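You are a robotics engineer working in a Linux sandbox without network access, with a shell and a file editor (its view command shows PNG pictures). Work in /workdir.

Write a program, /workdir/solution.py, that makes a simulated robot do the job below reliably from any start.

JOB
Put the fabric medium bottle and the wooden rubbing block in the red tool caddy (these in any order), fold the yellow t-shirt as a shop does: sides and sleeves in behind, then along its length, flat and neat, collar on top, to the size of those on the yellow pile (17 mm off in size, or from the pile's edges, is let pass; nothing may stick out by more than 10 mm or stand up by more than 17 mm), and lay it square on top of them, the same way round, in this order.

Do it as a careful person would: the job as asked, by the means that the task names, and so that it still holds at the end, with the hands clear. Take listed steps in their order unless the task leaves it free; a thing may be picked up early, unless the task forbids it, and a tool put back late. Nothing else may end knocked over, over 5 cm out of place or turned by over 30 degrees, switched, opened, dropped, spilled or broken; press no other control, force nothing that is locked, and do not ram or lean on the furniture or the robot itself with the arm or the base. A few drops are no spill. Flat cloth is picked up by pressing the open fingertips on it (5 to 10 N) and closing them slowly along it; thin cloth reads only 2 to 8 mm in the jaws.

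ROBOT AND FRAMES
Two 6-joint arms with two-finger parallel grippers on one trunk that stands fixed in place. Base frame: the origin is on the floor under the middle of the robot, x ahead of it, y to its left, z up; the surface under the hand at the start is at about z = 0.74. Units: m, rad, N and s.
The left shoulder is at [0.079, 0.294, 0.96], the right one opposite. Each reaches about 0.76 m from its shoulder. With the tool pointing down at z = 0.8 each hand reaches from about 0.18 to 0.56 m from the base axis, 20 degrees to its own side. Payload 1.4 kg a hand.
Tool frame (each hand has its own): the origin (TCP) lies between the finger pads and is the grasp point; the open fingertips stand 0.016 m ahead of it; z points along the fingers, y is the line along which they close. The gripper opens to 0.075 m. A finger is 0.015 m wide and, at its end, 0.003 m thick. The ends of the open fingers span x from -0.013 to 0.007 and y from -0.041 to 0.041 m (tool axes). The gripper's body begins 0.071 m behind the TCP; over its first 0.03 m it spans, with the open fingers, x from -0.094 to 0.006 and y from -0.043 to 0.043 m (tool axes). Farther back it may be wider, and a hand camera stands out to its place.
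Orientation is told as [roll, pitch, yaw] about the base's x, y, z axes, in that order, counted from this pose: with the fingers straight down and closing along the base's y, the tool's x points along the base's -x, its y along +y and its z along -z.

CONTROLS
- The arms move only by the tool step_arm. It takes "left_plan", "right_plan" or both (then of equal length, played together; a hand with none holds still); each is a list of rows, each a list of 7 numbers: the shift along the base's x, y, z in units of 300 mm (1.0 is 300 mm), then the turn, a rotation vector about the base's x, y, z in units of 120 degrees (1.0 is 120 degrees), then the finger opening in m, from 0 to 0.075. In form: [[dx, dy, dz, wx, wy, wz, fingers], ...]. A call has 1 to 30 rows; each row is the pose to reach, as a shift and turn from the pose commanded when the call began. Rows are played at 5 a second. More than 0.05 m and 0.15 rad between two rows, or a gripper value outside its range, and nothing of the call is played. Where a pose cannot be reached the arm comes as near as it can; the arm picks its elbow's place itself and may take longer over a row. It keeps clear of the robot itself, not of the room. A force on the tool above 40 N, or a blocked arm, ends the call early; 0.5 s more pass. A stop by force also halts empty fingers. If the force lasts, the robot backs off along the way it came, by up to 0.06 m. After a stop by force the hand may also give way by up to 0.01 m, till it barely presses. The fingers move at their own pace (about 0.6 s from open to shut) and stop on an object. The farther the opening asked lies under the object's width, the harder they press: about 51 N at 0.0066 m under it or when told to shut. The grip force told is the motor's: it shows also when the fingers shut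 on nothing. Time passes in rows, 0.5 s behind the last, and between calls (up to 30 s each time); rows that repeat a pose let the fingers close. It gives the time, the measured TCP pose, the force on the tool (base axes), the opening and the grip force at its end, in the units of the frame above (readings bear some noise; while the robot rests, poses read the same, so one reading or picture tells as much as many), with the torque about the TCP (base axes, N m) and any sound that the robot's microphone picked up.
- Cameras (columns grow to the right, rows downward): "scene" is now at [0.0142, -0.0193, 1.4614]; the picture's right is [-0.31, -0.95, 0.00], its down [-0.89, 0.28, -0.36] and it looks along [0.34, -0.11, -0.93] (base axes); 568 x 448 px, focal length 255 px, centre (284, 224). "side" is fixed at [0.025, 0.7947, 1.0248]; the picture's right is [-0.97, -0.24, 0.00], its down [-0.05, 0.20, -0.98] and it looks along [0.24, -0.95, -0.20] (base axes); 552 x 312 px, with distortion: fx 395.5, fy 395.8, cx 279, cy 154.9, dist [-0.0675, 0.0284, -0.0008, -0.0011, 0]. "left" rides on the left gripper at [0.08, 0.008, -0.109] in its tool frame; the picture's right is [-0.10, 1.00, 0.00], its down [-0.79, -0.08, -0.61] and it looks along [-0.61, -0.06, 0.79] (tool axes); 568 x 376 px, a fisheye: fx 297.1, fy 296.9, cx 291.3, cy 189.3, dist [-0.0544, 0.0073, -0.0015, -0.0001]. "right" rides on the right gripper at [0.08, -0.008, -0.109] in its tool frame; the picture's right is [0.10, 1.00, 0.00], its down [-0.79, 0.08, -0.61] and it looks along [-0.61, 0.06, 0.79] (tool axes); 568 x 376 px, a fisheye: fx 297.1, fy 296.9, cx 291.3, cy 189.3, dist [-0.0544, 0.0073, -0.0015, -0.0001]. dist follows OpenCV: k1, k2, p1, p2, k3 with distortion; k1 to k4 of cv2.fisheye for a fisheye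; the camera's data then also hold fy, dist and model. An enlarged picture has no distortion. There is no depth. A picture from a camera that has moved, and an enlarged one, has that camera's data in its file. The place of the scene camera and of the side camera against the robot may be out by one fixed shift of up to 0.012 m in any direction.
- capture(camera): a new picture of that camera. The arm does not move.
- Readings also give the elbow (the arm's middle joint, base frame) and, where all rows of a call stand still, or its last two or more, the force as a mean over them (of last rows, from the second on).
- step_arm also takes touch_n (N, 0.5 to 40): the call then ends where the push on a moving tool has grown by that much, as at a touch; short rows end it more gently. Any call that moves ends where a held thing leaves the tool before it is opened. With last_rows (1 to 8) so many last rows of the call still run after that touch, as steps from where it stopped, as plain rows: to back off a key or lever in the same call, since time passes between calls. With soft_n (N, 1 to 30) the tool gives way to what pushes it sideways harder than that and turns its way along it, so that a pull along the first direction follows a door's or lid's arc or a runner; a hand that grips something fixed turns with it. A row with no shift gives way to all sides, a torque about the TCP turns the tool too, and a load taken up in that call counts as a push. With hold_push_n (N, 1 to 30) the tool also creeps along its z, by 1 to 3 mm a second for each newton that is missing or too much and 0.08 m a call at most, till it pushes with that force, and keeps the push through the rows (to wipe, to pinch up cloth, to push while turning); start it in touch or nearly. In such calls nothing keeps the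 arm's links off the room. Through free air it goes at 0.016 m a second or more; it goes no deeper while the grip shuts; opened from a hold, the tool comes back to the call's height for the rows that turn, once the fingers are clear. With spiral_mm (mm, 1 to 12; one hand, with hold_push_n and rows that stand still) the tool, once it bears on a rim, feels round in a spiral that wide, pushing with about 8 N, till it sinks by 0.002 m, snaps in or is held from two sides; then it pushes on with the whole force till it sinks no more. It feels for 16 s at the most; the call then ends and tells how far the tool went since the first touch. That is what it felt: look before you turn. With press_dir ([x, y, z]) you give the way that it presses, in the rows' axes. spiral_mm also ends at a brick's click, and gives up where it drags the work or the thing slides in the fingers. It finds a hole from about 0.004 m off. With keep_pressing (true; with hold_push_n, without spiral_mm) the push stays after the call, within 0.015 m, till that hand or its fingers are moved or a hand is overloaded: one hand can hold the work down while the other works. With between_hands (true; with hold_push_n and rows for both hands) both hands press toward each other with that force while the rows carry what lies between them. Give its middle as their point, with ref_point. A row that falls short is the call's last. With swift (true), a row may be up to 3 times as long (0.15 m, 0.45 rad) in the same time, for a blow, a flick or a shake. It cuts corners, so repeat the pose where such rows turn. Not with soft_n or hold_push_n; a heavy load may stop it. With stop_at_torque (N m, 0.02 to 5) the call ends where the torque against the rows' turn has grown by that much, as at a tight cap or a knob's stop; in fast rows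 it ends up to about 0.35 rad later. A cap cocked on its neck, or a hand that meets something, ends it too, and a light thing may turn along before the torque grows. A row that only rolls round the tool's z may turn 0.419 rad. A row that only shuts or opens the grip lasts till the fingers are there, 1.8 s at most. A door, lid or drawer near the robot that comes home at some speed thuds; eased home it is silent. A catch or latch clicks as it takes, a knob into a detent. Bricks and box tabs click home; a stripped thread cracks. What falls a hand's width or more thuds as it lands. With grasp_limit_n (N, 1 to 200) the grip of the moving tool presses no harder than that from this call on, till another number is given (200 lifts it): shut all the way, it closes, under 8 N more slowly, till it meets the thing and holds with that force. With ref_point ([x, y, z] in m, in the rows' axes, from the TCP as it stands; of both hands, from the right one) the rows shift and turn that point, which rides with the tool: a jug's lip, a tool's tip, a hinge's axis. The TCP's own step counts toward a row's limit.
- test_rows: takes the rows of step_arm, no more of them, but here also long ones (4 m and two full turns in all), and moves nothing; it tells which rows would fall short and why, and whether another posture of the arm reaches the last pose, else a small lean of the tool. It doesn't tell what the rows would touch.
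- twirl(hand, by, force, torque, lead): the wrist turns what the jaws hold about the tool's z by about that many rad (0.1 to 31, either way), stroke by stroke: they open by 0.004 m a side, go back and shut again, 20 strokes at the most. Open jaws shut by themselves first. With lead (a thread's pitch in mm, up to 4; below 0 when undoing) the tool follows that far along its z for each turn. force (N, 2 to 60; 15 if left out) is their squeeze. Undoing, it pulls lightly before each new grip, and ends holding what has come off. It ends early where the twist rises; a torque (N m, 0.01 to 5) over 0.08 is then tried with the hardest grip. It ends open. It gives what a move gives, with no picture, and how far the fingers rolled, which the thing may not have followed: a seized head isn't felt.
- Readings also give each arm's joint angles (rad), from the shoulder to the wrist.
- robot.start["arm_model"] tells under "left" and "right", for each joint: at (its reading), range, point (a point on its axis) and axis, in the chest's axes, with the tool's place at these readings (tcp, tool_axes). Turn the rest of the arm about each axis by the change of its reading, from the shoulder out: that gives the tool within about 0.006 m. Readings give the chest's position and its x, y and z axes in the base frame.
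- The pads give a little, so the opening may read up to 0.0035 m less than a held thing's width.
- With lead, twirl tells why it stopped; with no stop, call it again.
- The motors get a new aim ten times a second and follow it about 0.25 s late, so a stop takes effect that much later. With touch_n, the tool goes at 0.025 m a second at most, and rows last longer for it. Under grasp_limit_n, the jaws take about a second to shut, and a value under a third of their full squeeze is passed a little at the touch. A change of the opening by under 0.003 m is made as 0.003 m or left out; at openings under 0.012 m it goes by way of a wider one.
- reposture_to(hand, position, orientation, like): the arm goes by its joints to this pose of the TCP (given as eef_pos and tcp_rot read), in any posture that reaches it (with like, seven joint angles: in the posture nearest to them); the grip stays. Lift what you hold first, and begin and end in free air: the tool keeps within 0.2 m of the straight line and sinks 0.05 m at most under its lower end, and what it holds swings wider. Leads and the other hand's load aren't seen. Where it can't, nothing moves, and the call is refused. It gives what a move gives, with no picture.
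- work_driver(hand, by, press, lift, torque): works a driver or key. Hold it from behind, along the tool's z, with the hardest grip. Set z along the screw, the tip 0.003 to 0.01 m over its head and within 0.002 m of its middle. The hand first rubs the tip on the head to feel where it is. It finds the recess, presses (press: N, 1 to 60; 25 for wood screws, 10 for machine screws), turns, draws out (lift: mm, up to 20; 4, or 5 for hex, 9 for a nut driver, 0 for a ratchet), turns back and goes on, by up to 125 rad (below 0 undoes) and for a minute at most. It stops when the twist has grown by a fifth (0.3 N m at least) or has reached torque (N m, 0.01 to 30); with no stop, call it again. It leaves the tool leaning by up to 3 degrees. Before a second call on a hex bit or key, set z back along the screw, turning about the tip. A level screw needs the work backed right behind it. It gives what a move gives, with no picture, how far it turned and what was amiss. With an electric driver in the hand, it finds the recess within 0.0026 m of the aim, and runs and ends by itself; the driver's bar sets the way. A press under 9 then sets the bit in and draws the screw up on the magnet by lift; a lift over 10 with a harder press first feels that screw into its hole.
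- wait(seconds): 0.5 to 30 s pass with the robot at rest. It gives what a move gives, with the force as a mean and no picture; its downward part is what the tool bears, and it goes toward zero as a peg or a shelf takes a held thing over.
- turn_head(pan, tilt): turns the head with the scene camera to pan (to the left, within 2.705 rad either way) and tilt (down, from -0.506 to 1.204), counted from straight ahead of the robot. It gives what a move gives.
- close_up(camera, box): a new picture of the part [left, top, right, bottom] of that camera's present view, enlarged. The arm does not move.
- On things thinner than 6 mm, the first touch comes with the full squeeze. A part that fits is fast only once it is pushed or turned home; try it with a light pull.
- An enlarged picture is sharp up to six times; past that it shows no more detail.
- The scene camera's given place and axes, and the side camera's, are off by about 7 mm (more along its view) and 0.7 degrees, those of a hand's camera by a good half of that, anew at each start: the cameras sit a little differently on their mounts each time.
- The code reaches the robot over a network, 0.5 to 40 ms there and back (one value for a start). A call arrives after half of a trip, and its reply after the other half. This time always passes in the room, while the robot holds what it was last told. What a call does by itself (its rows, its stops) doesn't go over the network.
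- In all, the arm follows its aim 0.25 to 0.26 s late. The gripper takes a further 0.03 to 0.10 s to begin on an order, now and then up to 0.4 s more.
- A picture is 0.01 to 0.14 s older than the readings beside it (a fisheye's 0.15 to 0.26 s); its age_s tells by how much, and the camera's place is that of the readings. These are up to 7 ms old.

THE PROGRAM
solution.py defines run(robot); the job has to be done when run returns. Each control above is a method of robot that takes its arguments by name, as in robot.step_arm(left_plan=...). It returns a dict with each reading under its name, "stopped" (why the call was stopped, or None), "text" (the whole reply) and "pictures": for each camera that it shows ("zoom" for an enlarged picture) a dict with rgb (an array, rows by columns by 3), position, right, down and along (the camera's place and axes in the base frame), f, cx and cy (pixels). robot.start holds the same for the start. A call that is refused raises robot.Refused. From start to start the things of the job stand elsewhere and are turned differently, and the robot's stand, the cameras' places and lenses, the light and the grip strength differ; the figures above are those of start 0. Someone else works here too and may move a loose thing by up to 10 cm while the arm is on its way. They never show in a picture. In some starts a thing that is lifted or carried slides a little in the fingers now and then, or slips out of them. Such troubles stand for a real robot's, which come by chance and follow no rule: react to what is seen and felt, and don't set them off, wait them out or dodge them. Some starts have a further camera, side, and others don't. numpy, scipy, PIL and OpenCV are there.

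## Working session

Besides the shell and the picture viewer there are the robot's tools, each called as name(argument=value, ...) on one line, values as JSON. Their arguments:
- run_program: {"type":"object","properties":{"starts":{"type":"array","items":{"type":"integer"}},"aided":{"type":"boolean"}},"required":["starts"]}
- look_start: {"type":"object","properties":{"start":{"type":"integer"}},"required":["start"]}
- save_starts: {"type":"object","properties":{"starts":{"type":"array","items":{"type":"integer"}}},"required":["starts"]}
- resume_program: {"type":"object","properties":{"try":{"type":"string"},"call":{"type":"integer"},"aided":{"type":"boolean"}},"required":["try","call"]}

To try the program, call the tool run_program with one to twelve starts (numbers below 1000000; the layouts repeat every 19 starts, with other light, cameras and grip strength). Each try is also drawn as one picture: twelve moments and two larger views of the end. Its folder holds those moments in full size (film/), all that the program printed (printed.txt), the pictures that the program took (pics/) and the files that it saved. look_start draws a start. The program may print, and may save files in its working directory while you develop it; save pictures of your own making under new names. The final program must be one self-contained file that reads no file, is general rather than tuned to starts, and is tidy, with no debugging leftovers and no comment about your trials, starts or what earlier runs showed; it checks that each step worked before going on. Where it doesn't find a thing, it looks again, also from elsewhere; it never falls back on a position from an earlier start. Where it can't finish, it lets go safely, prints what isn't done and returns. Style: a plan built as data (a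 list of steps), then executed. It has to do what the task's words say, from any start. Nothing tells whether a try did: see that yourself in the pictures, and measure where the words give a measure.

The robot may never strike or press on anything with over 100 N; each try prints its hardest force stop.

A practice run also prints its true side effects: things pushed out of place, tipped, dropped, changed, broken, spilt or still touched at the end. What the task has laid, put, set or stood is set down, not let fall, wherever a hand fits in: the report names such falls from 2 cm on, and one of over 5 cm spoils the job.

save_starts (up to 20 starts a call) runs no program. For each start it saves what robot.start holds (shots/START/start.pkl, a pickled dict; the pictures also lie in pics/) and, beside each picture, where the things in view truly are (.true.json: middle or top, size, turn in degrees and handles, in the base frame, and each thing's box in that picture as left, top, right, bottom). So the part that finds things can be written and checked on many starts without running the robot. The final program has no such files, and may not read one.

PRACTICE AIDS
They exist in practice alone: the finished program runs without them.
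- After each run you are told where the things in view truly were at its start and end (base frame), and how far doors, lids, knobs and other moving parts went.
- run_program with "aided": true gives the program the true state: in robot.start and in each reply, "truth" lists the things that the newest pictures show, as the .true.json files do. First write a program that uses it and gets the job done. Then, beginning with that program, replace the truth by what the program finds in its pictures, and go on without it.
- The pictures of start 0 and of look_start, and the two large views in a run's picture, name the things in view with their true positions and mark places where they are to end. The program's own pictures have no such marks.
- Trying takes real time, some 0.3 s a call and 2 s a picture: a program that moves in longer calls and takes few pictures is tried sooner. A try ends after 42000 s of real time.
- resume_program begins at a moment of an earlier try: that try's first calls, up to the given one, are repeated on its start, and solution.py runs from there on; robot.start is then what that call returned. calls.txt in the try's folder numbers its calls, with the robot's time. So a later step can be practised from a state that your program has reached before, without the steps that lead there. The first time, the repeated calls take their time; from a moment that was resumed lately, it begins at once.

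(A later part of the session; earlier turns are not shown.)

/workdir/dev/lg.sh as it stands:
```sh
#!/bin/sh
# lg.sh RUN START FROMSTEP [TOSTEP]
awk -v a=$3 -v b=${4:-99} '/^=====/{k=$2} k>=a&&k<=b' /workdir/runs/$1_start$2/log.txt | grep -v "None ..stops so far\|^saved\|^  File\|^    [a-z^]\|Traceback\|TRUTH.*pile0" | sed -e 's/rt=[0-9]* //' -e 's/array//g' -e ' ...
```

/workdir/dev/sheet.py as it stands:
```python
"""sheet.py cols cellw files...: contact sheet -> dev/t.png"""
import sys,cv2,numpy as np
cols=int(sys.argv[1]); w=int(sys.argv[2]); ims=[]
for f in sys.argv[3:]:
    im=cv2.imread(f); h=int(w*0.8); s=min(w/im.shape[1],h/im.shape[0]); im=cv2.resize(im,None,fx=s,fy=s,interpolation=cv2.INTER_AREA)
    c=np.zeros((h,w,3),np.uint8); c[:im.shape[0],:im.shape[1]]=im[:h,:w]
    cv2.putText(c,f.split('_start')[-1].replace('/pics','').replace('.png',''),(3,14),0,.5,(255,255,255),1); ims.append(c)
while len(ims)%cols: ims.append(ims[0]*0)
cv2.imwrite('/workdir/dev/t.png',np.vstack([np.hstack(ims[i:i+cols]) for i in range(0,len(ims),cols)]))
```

```bash
cd /workdir; W=170 dev/lg.sh 035 10 10 | head -120
```

```text
===== 10 slide the pile back to its place
#235 look<see_print close_up
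#237 t=256.7 move<push_pile n=24 R p=[0.343 0.0272 0.8619] e=[-4 -1 2] lean=[88 -2 -2] F=[0.9, 0.7, 1.5] w=0.075 g=0.1
#238 t=257.6 settle<push_pile n=1 R p=[0.3498 0.0315 0.8617] e=[0 3 2] lean=[88 -1 -3] F=[-3.7, -3.7, -0.1] w=0.075 g=0.0
#239 t=259.2 push_pile<return_pile n=5 R p=[0.3473 0.0278 0.7631] e=[-3 -1 3] lean=[88 -2 -2] F=[-0.6, 0.1, 3.4] w=0.075 g=0.1
#240 t=260.3 touch_down<push_pile n=3 R p=[0.3485 0.0301 0.7568] e=[-2 1 6] lean=[88 -2 -3] F=[-1.0, -0.2, 3.4] w=0.075 g=0.0
#241 t=261.4 touch_down<push_pile n=3 R p=[0.3485 0.0299 0.7521] e=[-2 1 6] lean=[88 -2 -3] F=[-1.3, -0.3, 3.0] w=0.075 g=0.1
#242 t=262.6 touch_down<push_pile n=3 R p=[0.3482 0.0295 0.7467] e=[-2 1 6] lean=[88 -2 -3] F=[-1.1, -1.0, 2.6] w=0.075 g=0.0
#243 t=263.7 touch_down<push_pile n=3 R p=[0.3485 0.0297 0.741 ] e=[-2 1 6] lean=[88 -2 -3] F=[-3.0, -2.0, 1.3] w=0.075 g=0.1
#244 t=264.9 touch_down<push_pile n=3 R p=[0.3487 0.0296 0.7382] e=[-1 1 6] lean=[88 -2 -3] F=[-5.1, -4.9, 8.3] w=0.075 g=0.1
#245 t=266.0 touch_down<push_pile n=3 R p=[0.3488 0.0296 0.7385] e=[-1 1 6] lean=[88 -2 -3] F=[5.1, 7.2, 7.1] w=0.075 g=0.1
#246 t=270.0 push_pile<return_pile n=17 R p=[ 0.3614 -0.2783 0.7463] e=[-2 3 0] lean=[85 -5 1] F=[4.8, 2.6, -2.6] w=0.075 g=0.0
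#247 t=270.7 settle<push_pile n=1 R p=[ 0.3632 -0.28 0.7459] e=[-2 4 -1] lean=[85 -5 1] F=[-0.3, 1.4, -0.6] w=0.075 g=0.2
#248 t=271.5 push_pile<return_pile n=1 R p=[ 0.3695 -0.2575 0.7568] e=[ 3 1 -2] lean=[87 -5 0] F=[1.0, 0.5, -3.2] w=0.075 g=0.0
#250 t=277.6 move<park n=27 R p=[ 0.4196 -0.417 1.2751] e=[ 0 3 -5] lean=[-14 79 0] F=[-1.0, -0.7, -3.2] w=0.045 g=0.0
#251 t=278.4 park<push_pile reposture_to {'hand': 'right', 'position': [0.4039859178468374, -0.4093991146749652, 1.300450158124042], 'orientation': [1.942890293094024e-16
#252 look<see_print close_up
PILE Frame(origin=([ 0.3295, -0.3782]), angle=np.float64(-8.04321396459398)) Frame(origin=([ 0.3678, -0.5472]), angle=np.float64(-5.89354380432878))
HOOK home
#253 return_pile close_up
#254 t=279.5 return_pile wait {'seconds': 0.5}
TRUTH home yellow t-shirt {'centre': [0.315, -0.378, 0.792], 'corners': [[0.216, -0.446, 0.794], [0.404, -0.486, 0.784], [0.428, -0.297, 0.784], [0.224, -0.286, 0.791]], 
TRUTH home pile {'centre': [0.33, -0.372, 0.771], 'yaw': -97.0, 'tilt': 0}
#256 t=285.0 move<push_pile n=24 R p=[ 0.3197 -0.2636 0.8607] e=[-5 1 1] lean=[ 81 -11 1] F=[-1.0, -0.1, 1.9] w=0.075 g=0.1
#257 t=285.8 settle<push_pile n=1 R p=[ 0.325 -0.2645 0.8603] e=[-3 0 0] lean=[ 81 -12 0] F=[-6.0, -1.0, -0.4] w=0.075 g=0.1
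#258 t=287.3 push_pile<return_pile n=5 R p=[ 0.3233 -0.2656 0.7624] e=[-4 -1 2] lean=[ 81 -12 1] F=[-0.2, 1.4, 2.0] w=0.075 g=0.0
#259 t=288.4 touch_down<push_pile n=3 R p=[ 0.3264 -0.2644 0.756 ] e=[-1 1 6] lean=[ 81 -12 0] F=[-0.8, 0.3, 2.3] w=0.075 g=0.1
#260 t=289.6 touch_down<push_pile n=3 R p=[ 0.3263 -0.264 0.7506] e=[-2 1 6] lean=[ 81 -12 0] F=[-0.3, -0.5, 1.5] w=0.075 g=0.1
#261 t=290.7 touch_down<push_pile n=3 R p=[ 0.3258 -0.2646 0.7456] e=[-2 0 6] lean=[ 81 -12 0] F=[-0.4, -0.1, 3.2] w=0.075 g=0.1
#262 t=291.9 touch_down<push_pile n=3 R p=[ 0.326 -0.2646 0.7403] e=[-2 0 6] lean=[ 81 -12 0] F=[-0.7, 0.2, 3.3] w=0.075 g=0.0
#263 t=293.0 touch_down<push_pile n=3 R p=[ 0.3257 -0.2649 0.7366] e=[-2 0 6] lean=[ 81 -12 0] F=[-4.0, -0.6, 5.0] w=0.075 g=0.0
#264 t=294.1 touch_down<push_pile n=3 R p=[ 0.3259 -0.2653 0.7362] e=[-2 0 6] lean=[ 82 -12 0] F=[-3.1, 1.9, 8.9] w=0.0747 g=0.1
#265 t=297.0 push_pile<return_pile n=11 R p=[ 0.3565 -0.4518 0.7473] e=[0 2 3] lean=[ 83 -11 0] F=[-3.6, 1.2, 3.5] w=0.075 g=0.0
#266 t=297.8 push_pile<return_pile n=1 R p=[ 0.3616 -0.429 0.7569] e=[3 0 1] lean=[ 85 -11 0] F=[0.5, -0.1, -4.1] w=0.075 g=0.1
#268 t=304.2 move<park n=28 R p=[ 0.4188 -0.417 1.2782] e=[-1 3 -2] lean=[-14 79 0] F=[0.2, -1.4, 3.0] w=0.045 g=0.0
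#269 t=305.0 park<push_pile reposture_to {'hand': 'right', 'position': [0.4039859178468374, -0.4093991146749652, 1.300450158124042], 'orientation': [1.942890293094024e-16
#270 look<see_print close_up
#271 look<see_print close_up
#272 look<see_print close_up
PILE Frame(origin=([ 0.3141, -0.5439]), angle=np.float64(-11.633324760294931)) Frame(origin=([ 0.3678, -0.5472]), angle=np.float64(-5.89354380432878))
HOOK home
#273 return_pile close_up
#274 t=306.8 return_pile wait {'seconds': 0.5}
TRUTH home yellow t-shirt {'centre': [0.299, -0.541, 0.792], 'corners': [[0.196, -0.603, 0.794], [0.382, -0.655, 0.784], [0.416, -0.467, 0.784], [0.213, -0.444, 0.791]], 
TRUTH home pile {'centre': [0.315, -0.536, 0.771], 'yaw': -100.0, 'tilt': 0}
#276 t=312.4 move<push_pile n=24 R p=[ 0.3045 -0.4248 0.86 ] e=[-5 4 0] lean=[ 77 -11 1] F=[1.5, 0.1, 1.0] w=0.075 g=0.1
#277 t=313.1 settle<push_pile n=1 R p=[ 0.3117 -0.4296 0.8594] e=[-2 2 -1] lean=[ 78 -11 0] F=[-4.9, 0.8, -0.8] w=0.075 g=0.1
#278 t=314.7 push_pile<return_pile n=5 R p=[ 0.309 -0.43 0.7618] e=[-4 1 2] lean=[ 78 -11 1] F=[0.9, 0.7, 2.7] w=0.075 g=0.0
#279 t=315.8 touch_down<push_pile n=3 R p=[ 0.3124 -0.4306 0.7559] e=[-1 1 6] lean=[ 78 -11 0] F=[-0.3, 0.5, 3.2] w=0.075 g=0.1
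#280 t=317.0 touch_down<push_pile n=3 R p=[ 0.3124 -0.4305 0.7504] e=[-1 1 6] lean=[ 78 -11 0] F=[0.4, -0.3, 3.0] w=0.075 g=0.1
#281 t=318.1 touch_down<push_pile n=3 R p=[ 0.3124 -0.4308 0.7463] e=[-1 1 6] lean=[ 78 -11 0] F=[-0.3, 0.2, 2.9] w=0.075 g=0.1
#282 t=319.3 touch_down<push_pile n=3 R p=[ 0.3123 -0.4301 0.7404] e=[-1 1 6] lean=[ 78 -11 0] F=[-0.5, 0.8, 2.8] w=0.075 g=0.1
#283 t=320.4 touch_down<push_pile n=3 R p=[ 0.3119 -0.4313 0.738 ] e=[-1 0 6] lean=[ 78 -12 0] F=[-1.6, 3.7, 10.9] w=0.0747 g=0.0
#284 t=321.6 touch_down<push_pile n=3 R p=[ 0.3119 -0.4315 0.7386] e=[-1 0 6] lean=[ 78 -12 0] F=[2.3, 3.8, 3.6] w=0.0747 g=0.1
#286 t=327.8 move<park n=27 R p=[ 0.4188 -0.4166 1.2778] e=[-1 3 -2] lean=[-13 78 0] F=[0.3, 0.7, -1.7] w=0.045 g=0.1
#287 t=328.6 park<push_pile reposture_to {'hand': 'right', 'position': [0.4039859178468374, -0.4093991146749652, 1.300450158124042], 'orientation': [1.942890293094024e-16
#288 look<see_print close_up
PILE Frame(origin=([ 0.3141, -0.5437]), angle=np.float64(-11.627165917364783)) Frame(origin=([ 0.3678, -0.5472]), angle=np.float64(-5.89354380432878))
HOOK home
#289 return_pile close_up
#290 t=329.8 return_pile wait {'seconds': 0.5}
TRUTH home yellow t-shirt {'centre': [0.299, -0.541, 0.792], 'corners': [[0.196, -0.603, 0.794], [0.382, -0.655, 0.784], [0.416, -0.467, 0.784], [0.213, -0.444, 0.791]], 
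TRUTH home pile {'centre': [0.315, -0.536, 0.771], 'yaw': -100.0, 'tilt': 0}
#292 t=335.4 move<push_pile n=24 R p=[ 0.3036 -0.4246 0.8594] e=[-6 4 -1] lean=[ 78 -11 1] F=[1.3, -1.0, 0.5] w=0.075 g=0.0
#293 t=336.1 settle<push_pile n=1 R p=[ 0.3107 -0.4297 0.8591] e=[-3 2 -1] lean=[ 78 -12 0] F=[-4.6, 1.5, -0.4] w=0.075 g=0.0
#294 t=337.6 push_pile<return_pile n=5 R p=[ 0.3105 -0.4291 0.7616] e=[-3 2 2] lean=[ 78 -12 1] F=[0.1, 0.4, 3.2] w=0.075 g=0.1
#295 t=338.8 touch_down<push_pile n=3 R p=[ 0.3131 -0.43 0.7556] e=[-1 1 6] lean=[ 78 -12 0] F=[-0.8, -0.1, 3.0] w=0.075 g=0.0
#296 t=339.9 touch_down<push_pile n=3 R p=[ 0.3129 -0.4295 0.7504] e=[-1 2 6] lean=[ 78 -12 0] F=[-0.5, -0.7, 2.6] w=0.075 g=0.0
#297 t=341.1 touch_down<push_pile n=3 R p=[ 0.3133 -0.4296 0.7454] e=[-1 2 6] lean=[ 78 -12 0] F=[-0.6, -0.2, 3.3] w=0.075 g=0.0
#298 t=342.2 touch_down<push_pile n=3 R p=[ 0.3123 -0.4298 0.7403] e=[-2 1 6] lean=[ 78 -12 0] F=[-1.6, 0.5, 3.2] w=0.075 g=0.0
#299 t=343.3 touch_down<push_pile n=3 R p=[ 0.3124 -0.4312 0.7379] e=[-2 0 6] lean=[ 78 -12 0] F=[-1.8, 2.7, 9.7] w=0.0747 g=0.1
#300 t=344.5 touch_down<push_pile n=3 R p=[ 0.3125 -0.4312 0.7384] e=[-2 0 6] lean=[ 78 -12 0] F=[1.0, 1.8, 6.0] w=0.075 g=0.0
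#301 t=345.8 push_pile<return_pile n=4 R p=[ 0.351 -0.4533 0.7515] e=[1 0 5] lean=[ 83 -12 -1] F=[-3.1, 0.6, 2.5] w=0.075 g=0.0
#302 t=346.6 push_pile<return_pile n=1 R p=[ 0.3539 -0.4282 0.7601] e=[1 0 2] lean=[ 85 -12 -1] F=[0.8, -0.4, -3.5] w=0.075 g=0.0
#304 t=352.9 move<park n=28 R p=[ 0.4184 -0.4147 1.2779] e=[-2 5 -2] lean=[-13 79 0] F=[0.8, -1.6, 3.1] w=0.045 g=0.0
#305 t=353.7 park<push_pile reposture_to {'hand': 'right', 'position': [0.4039859178468374, -0.4093991146749652, 1.300450158124042], 'orientation': [1.942890293094024e-16
#306 look<see_print close_up
#307 look<see_print close_up
#308 look<see_print close_up
PILE Frame(origin=([ 0.3134, -0.5469]), angle=np.float64(-12.859248615902635)) Frame(origin=([ 0.3678, -0.5472]), angle=np.float64(-5.89354380432878))
HOOK home
#309 return_pile close_up
#310 t=355.4 return_pile wait {'seconds': 0.5}
TRUTH home yellow t-shirt {'centre': [0.299, -0.544, 0.792], 'corners': [[0.194, -0.604, 0.794], [0.379, -0.659, 0.784], [0.417, -0.472, 0.784], [0.214, -0.445, 0.791]], 
TRUTH home pile {'centre': [0.314, -0.539, 0.771], 'yaw': -101.0, 'tilt': 0}
#312 t=360.8 move<push_pile n=23 R p=[ 0.3064 -0.4274 0.8607] e=[-5 4 1] lean=[ 76 -11 1] F=[0.4, -0.3, 1.4] w=0.075 g=0.1
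#313 t=361.5 settle<push_pile n=1 R p=[ 0.3132 -0.4324 0.8601] e=[-2 2 0] lean=[ 77 -11 0] F=[-4.9, 1.6, 1.0] w=0.075 g=0.1
#314 t=363.1 push_pile<return_pile n=5 R p=[ 0.3107 -0.4326 0.7618] e=[-4 2 2] lean=[ 77 -11 1] F=[-0.6, 1.4, 2.2] w=0.075 g=0.1
#315 t=364.2 touch_down<push_pile n=3 R p=[ 0.3138 -0.4326 0.7558] e=[-1 2 6] lean=[ 77 -11 0] F=[-1.0, -0.7, 2.9] w=0.075 g=0.0
#316 t=365.4 touch_down<push_pile n=3 R p=[ 0.3138 -0.433 0.7512] e=[-1 1 6] lean=[ 77 -11 0] F=[0.1, 0.4, 3.2] w=0.075 g=0.1
#317 t=366.5 touch_down<push_pile n=3 R p=[ 0.3144 -0.4325 0.7458] e=[-1 2 6] lean=[ 77 -11 0] F=[-0.8, -0.4, 3.6] w=0.075 g=0.0
#318 t=367.6 touch_down<push_pile n=3 R p=[ 0.3141 -0.4329 0.7409] e=[-1 2 6] lean=[ 77 -12 0] F=[-0.3, 0.3, 3.8] w=0.075 g=0.0
#319 t=368.8 touch_down<push_pile n=3 R p=[ 0.3136 -0.434 0.7378] e=[-2 0 6] lean=[ 77 -12 0] F=[-2.4, 2.8, 10.4] w=0.0747 g=0.0
#320 t=369.9 touch_down<push_pile n=3 R p=[ 0.3135 -0.434 0.7386] e=[-2 0 6] lean=[ 77 -12 0] F=[0.4, 3.2, 2.0] w=0.075 g=0.1
#322 t=376.0 move<park n=26 R p=[ 0.4187 -0.4172 1.2787] e=[-1 3 -1] lean=[-14 79 0] F=[0.1, -0.4, -3.1] w=0.045 g=0.1
#323 t=376.7 park<push_pile reposture_to {'hand': 'right', 'position': [0.4039859178468374, -0.4093991146749652, 1.300450158124042], 'orientation': [1.942890293094024e-16
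#324 look<see_print close_up
PILE Frame(origin=([ 0.3135, -0.5467]), angle=np.float64(-12.77334839029914)) Frame(origin=([ 0.3678, -0.5472]), angle=np.float64(-5.89354380432878))
HOOK home
#325 return_pile close_up
#326 t=377.9 return_pile wait {'seconds': 0.5}
TRUTH home yellow t-shirt {'centre': [0.299, -0.544, 0.792], 'corners': [[0.194, -0.604, 0.794], [0.379, -0.659, 0.784], [0.417, -0.472, 0.784], [0.214, -0.445, 0.791]], 
TRUTH home pile {'centre': [0.314, -0.539, 0.771], 'yaw': -101.0, 'tilt': 0}
 ~~~~~~^^^^^^^^^^^
main.Trouble: the pile is not back in its place

#327 t=378.9 grip n=1 L p=[0.3798 0.4214 1.1214] e=[0 1 1] lean=[15 60 0] F=[1.1, -0.2, 1.2] w=0.0303 g=0.0
#327 t=378.9 grip n=1 R p=[ 0.4194 -0.419 1.2764] e=[-1 1 -4] lean=[-14 79 0] F=[2.3, -2.6, 4.2] w=0.03 g=0.1
#329 t=380.3 move<park n=4 L p=[0.3748 0.4172 1.1151] e=[-5 -3 -5] lean=[15 58 0] F=[2.4, 1.4, 4.0] w=0.0453 g=0.0
#329 t=380.3 move<park n=4 R p=[ 0.4166 -0.4179 1.2712] e=[-3 2 -9] lean=[-15 78 0] F=[1.6, -0.9, 5.2] w=0.045 g=0.2
#330 t=381.0 park reposture_to {'hand': 'left', 'position': [0.3752991548809665, 0.4284117008518306, 1.1449506236622475], 'orientation': [-2.7755575615628914e-17, -1.0471
#331 t=381.7 park reposture_to {'hand': 'right', 'position': [0.4039859178468374, -0.4093991146749652, 1.300450158124042], 'orientation': [1.942890293094024e-16, -1.39626
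#332 look close_up
TRUTH yellow t-shirt {'centre': [0.299, -0.544, 0.792], 'corners': [[0.194, -0.604, 0.794], [0.379, -0.659, 0.784], [0.417, -0.472, 0.784], [0.214, -0.445, 0.791]], 'top_
TRUTH pile {'centre': [0.314, -0.539, 0.771], 'yaw': -101.0, 'tilt': 0}
```

```bash
cd /workdir; W=170 dev/lg.sh 035 7 2 | head -80
```

```text
===== 2 put the block in the caddy
#41 look<look_for close_up
 > find_caddy Frame(origin=([0.449 , 0.1882]), angle=0.0)
 > look_for Frame(origin=([0.4848, 0.0162]), angle=38.04703903198242)
#43 t=47.6 move<hover_over n=12 L p=[0.4935 0.0233 0.8292] e=[3 3 4] lean=[37 17 -3] F=[-8.7, 6.6, -0.9] w=0.0639 g=0.0
#44 sight<left_hand_view capture
 > register (([ 4.6, 6.7, 5.6, 0.9, -1. , 0.2]), 586)
 > hover_over Frame(origin=([0.4872, 0.0152]), angle=38.65980529785156)
#46 t=48.9 move<pick_up n=1 L p=[0.493 0.0184 0.834 ] e=[ 0 -2 4] lean=[38 17 -3] F=[-9.5, 8.0, -0.5] w=0.0639 g=0.1
#48 t=49.8 move<pick_up n=2 L p=[0.4917 0.0238 0.7979] e=[-2 4 4] lean=[39 18 -2] F=[-1.8, 1.1, 3.4] w=0.0639 g=0.0
#49 t=50.6 settle<pick_up n=1 L p=[0.4967 0.0184 0.7963] e=[2 1 3] lean=[38 19 -3] F=[-9.4, 7.2, 0.7] w=0.0639 g=0.0
#50 t=51.3 settle<pick_up n=1 L p=[0.491 0.0221 0.7915] e=[-1 3 -2] lean=[38 18 -2] F=[8.8, -6.9, -1.8] w=0.0639 g=0.0
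#51 t=53.4 pick_up<put_in_caddy n=4 L p=[0.4922 0.0209 0.7577] e=[0 2 4] lean=[39 18 -3] F=[-0.2, 0.5, 3.0] w=0.0639 g=0.0
#52 t=55.0 grip<pick_up n=1 L p=[0.4927 0.0197 0.7561] e=[1 1 2] lean=[39 18 -3] F=[-9.1, 7.5, 0.1] w=0.0417 g=31.6
#54 t=56.9 move<pick_up n=3 L p=[0.4938 0.0202 0.8295] e=[0 0 0] lean=[39 18 -3] F=[0.3, 0.0, -0.2] w=0.0128 g=0.1
 ! stopped in row 3 (left hand): the held thing left the tool; the commanded pose is now the measured one ['stopped in row 3 (left hand): the held thing left the tool; th
#55 t=58.0 grip<set_down_and_clear n=1 L p=[0.4958 0.0196 0.8317] e=[ 2 -1 2] lean=[39 19 -3] F=[-11.1, 6.9, -0.4] w=0.0563 g=0.0
#57 t=61.5 move<park n=14 L p=[0.3774 0.4224 1.1187] e=[-3 2 -1] lean=[18 59 0] F=[-0.4, -1.1, -2.4] w=0.0452 g=0.0
#58 t=62.2 park<set_down_and_clear reposture_to {'hand': 'left', 'position': [0.36785256132720606, 0.41787669042924164, 1.1315250265956625], 'orientation': [-2.7755575615
#59 look<look_for close_up
 > find_caddy Frame(origin=([0.449 , 0.1882]), angle=0.0)
#60 look<look_for close_up
 > find_caddy Frame(origin=([0.448 , 0.1872]), angle=0.0)
 > look_for Frame(origin=([ 0.4866, -0.0025]), angle=47.60256576538086)
 ~~~~~~^^^^^^^^^^^
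 ~~~~~^^^^^^^^^^^^^^^^^^^
main.Trouble: the block is out of reach

#61 t=64.7 grip n=1 L p=[0.3781 0.4202 1.1182] e=[-2 0 -2] lean=[16 59 0] F=[2.8, -0.1, 3.5] w=0.0303 g=0.0
#61 t=64.7 grip n=1 R p=[ 0.4184 -0.4207 1.2787] e=[-2 -1 -1] lean=[-15 80 0] F=[0.7, -0.5, 0.5] w=0.0299 g=0.0
#63 t=66.1 move<park n=4 L p=[0.3751 0.4184 1.1157] e=[-5 -2 -4] lean=[16 58 0] F=[2.8, 1.8, 3.1] w=0.0452 g=0.1
#63 t=66.1 move<park n=4 R p=[ 0.4179 -0.4188 1.2715] e=[-2 1 -9] lean=[-15 77 0] F=[3.0, -1.2, 4.8] w=0.0451 g=0.1
#64 t=66.9 park reposture_to {'hand': 'left', 'position': [0.36785256132720606, 0.4178766904292417, 1.1315250265956625], 'orientation': [-2.7755575615628914e-17, -1.04719
#65 t=67.6 park reposture_to {'hand': 'right', 'position': [0.41148625161532754, -0.4055566793462583, 1.2734814489158028], 'orientation': [1.942890293094024e-16, -1.39626
#66 look close_up
TRUTH yellow t-shirt {'centre': [0.524, -0.19, 0.742], 'corners': [[0.293, -0.023, 0.742], [0.293, -0.356, 0.742], [0.639, -0.442, 0.743], [0.639, 0.062, 0.743]], 'top_z'
TRUTH pile {'centre': [0.44, -0.583, 0.771], 'yaw': -94.0, 'tilt': 0}
```

```bash
cd /workdir; cat dev/fin.py; cat dev/hk.py; cat dev/an64.py; for s in 10 2 4 18 12; do python3 dev/fin.py 035 $s 2>&1 | head -2; done
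```

```text
"""fin.py RUN starts : the shirt's true corners in the frame of the top pile shirt"""
import sys,re,ast,numpy as np
np.set_printoptions(precision=0,suppress=True,linewidth=200)
for s in sys.argv[2].split(','):
    L=[l for l in open(f'/workdir/runs/{sys.argv[1]}_start{s}/log.txt') if l.startswith('TRUTH')]
    seen=None
    for i,l in enumerate(L):
        tag=l.split()[1]
        if 'yellow t-shirt' in l and (tag in('done','home','yellow') or i>=len(L)-3):
            t=ast.literal_eval(l[l.index('{'):]); p=ast.literal_eval(L[i+1][L[i+1].index('{'):]); q=ast.literal_eval(L[i+2][L[i+2].index('{'):]) if i+2<len(L) else p
            if str(t)==seen: continue
            seen=str(t)
            a=np.radians(p['yaw']+90); R=np.array([[np.cos(a),np.sin(a)],[-np.sin(a),np.cos(a)]])
            f=lambda x:(np.array(x)[...,:2]-p['centre'][:2])@R.T*1000
            c=f(t['corners']); c=c[np.lexsort((c[:,1]>0,c[:,0]>0))]
            print(s,tag,'top',round((t['top_z']-.782)*1000),'corners',*c,'neck',f(t['neck']),'hem',*f(t['own_corners'][:2]),'slv',*f(t['own_corners'][2:]),'| pile',p['centre'][:2],p['yaw']+90,'lower',f(q['centre']),q['yaw']-p['yaw'])
"""hk.py RUN starts tag[,tag] kinds cols cellw : sheet of the pictures taken in hooks. kinds: s(ide) t(op) l r"""
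import sys,glob,json,re,os
run,starts,tags,kinds,cols,w=sys.argv[1:7]
out=[]
for s in starts.split(','):
    d=f'/workdir/runs/{run}_start{s}'
    pics=sorted(f for f in glob.glob(d+'/pics/*.png') if not f.split('/')[-1].startswith('000'))
    ev=[];tag=None
    for l in open(d+'/log.txt'):
        if l.startswith('HOOK'): tag=l.split()[1]
        m=re.search(r" (capture|close_up) \{'camera': '(\w+)'",l)
        if m: ev.append((tag,m.group(1),m.group(2)))
        if " wait {" in l: tag=None
    pics=pics[len(pics)-len(ev):]
    for t in tags.split(','):
        for k in kinds:
            want={'s':('close_up','side'),'t':('close_up','scene'),'l':('capture','left'),'r':('capture','right')}[k]
            out+=[p for p,e in zip(pics,ev) if e==(t,*want)][-1:]
os.system(f'python3 /workdir/dev/sheet.py {cols} {w} '+' '.join(out))
import sys,pickle; sys.path[:0]=['/workdir/dev','/workdir']
from om import *
import main as M
np.set_printoptions(precision=4,suppress=True,linewidth=190)
ims=[]
run=sys.argv[1]
for s in sys.argv[2].split(','):
    d=pickle.load(open(f'/workdir/runs/{run}_start{s}/state5.pkl','rb'))
    job=M.Job.__new__(M.Job); job.__dict__.update(d)
    P=pics(run,s)
    f=[p for p,e in P if e[0]=='6' and e[3:]==('close_up','scene')][0]
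    job.look=lambda box: job.scene_view(load(f))
    w,_=M.measure_strip(job); fr=job.shirt
    view, points = see_folded(job, SHIRT_LENGTH, CLOTH_Z + 0.4 * STRIP_THICKNESS)
    u,v=fr.local(points).T
    f=[p for p,e in P if e[0]=='7' and e[3:]==('close_up','scene')][0]
    cell=.0006; box=(-.47,-.17,-.125,.125)
    g=np.stack(np.meshgrid(np.arange(box[1],box[0],-cell),np.arange(box[3],box[2],-cell),indexing='ij'),-1)
    px=(job.look(None).project(raised(fr.at(g),.751))-.5).astype(np.float32)
    im=cv2.remap(np.ascontiguousarray(load(f)['rgb']),px[...,0],px[...,1],cv2.INTER_LINEAR)
    for uu in np.arange(-.44,-.2,.004):
        vv=v[abs(u-uu)<.001]
        if len(vv):
            for x in (vv.min(),vv.max()): cv2.circle(im,(int((box[3]-x)/cell),int((box[1]-uu)/cell)),1,(255,255,255),-1)
    cv2.putText(im,s,(3,14),0,.5,(255,255,255),1)
    ims.append(im)
sheet(ims,3)
10 done top 38 corners [-105.  -87.] [-118.   71.] [  87. -105.] [87. 86.] neck [88.  3.] hem [92. 21.] [ 94. -48.] slv [40. 27.] [ 42. -31.] | pile [0.35, -0.081] -2.0 lower [10.  0.] -2.0
10 home top 38 corners [-104.  -87.] [-116.   72.] [  87. -104.] [88. 86.] neck [89.  5.] hem [94. 22.] [ 95. -48.] slv [41. 28.] [ 42. -30.] | pile [0.33, -0.372] -7.0 lower [11. -5.] -2.0
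2 done top 43 corners [-105.  -85.] [-94.  81.] [ 94. -99.] [111.  75.] neck [84. 31.] hem [100.   2.] [105. -41.] slv [37.  1.] [64.  0.] | pile [0.338, -0.134] -1.0 lower [10.  2.] -2.0
2 home top 41 corners [-98. -85.] [-100.   81.] [ 94. -99.] [111.  74.] neck [85. 47.] hem [103.  18.] [105. -40.] slv [37.  2.] [68. 13.] | pile [0.358, -0.438] -10.0 lower [10. -2.] 0.0
4 done top 36 corners [-98. -67.] [-133.   89.] [106. -67.] [ 86. 110.] neck [103.  21.] hem [51. 84.] [ 90. -25.] slv [27. 81.] [ 28. -43.] | pile [0.357, -0.093] 0.0 lower [13. -5.] -3.0
4 home top 37 corners [-90. -67.] [-131.   94.] [111. -51.] [ 85. 117.] neck [107.  34.] hem [54. 92.] [ 92. -20.] slv [29. 89.] [ 33. -31.] | pile [0.395, -0.405] -13.0 lower [13.  0.] 0.0
18 done top 36 corners [-99. -93.] [-123.   73.] [  94. -103.] [ 70. 106.] neck [89. -3.] hem [74. 48.] [ 98. -51.] slv [-1. 49.] [ 41. -13.] | pile [0.353, -0.077] -2.0 lower [10.  0.] -2.0
18 home top 36 corners [-98. -91.] [-121.   76.] [  95. -102.] [ 72. 107.] neck [91. 12.] hem [78. 56.] [ 99. -49.] slv [ 3. 54.] [44. -2.] | pile [0.337, -0.376] -11.0 lower [10.  1.] 0.0
12 done top 40 corners [-73. -77.] [-143.   67.] [115. -44.] [ 27. 141.] neck [87. 59.] hem [ 51. 100.] [79. 33.] slv [23. 75.] [37.  0.] | pile [0.36, -0.092] -2.0 lower [  9. -28.] -3.0
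12 home top 40 corners [-74. -75.] [-143.   77.] [117. -21.] [ 22. 148.] neck [87. 83.] hem [ 45. 100.] [79. 43.] slv [23. 88.] [39. 20.] | pile [0.339, -0.407] -2.0 lower [12. -2.] -4.0
```

```bash
cd /workdir; python3 dev/hk.py 035 10,2,4,18,12 done ts 4 480; cp dev/t.png dev/t1.png; python3 dev/hk.py 035 10,2,4,18,12 top,folded,pushed s 3 620
```

```text
(no output)
```

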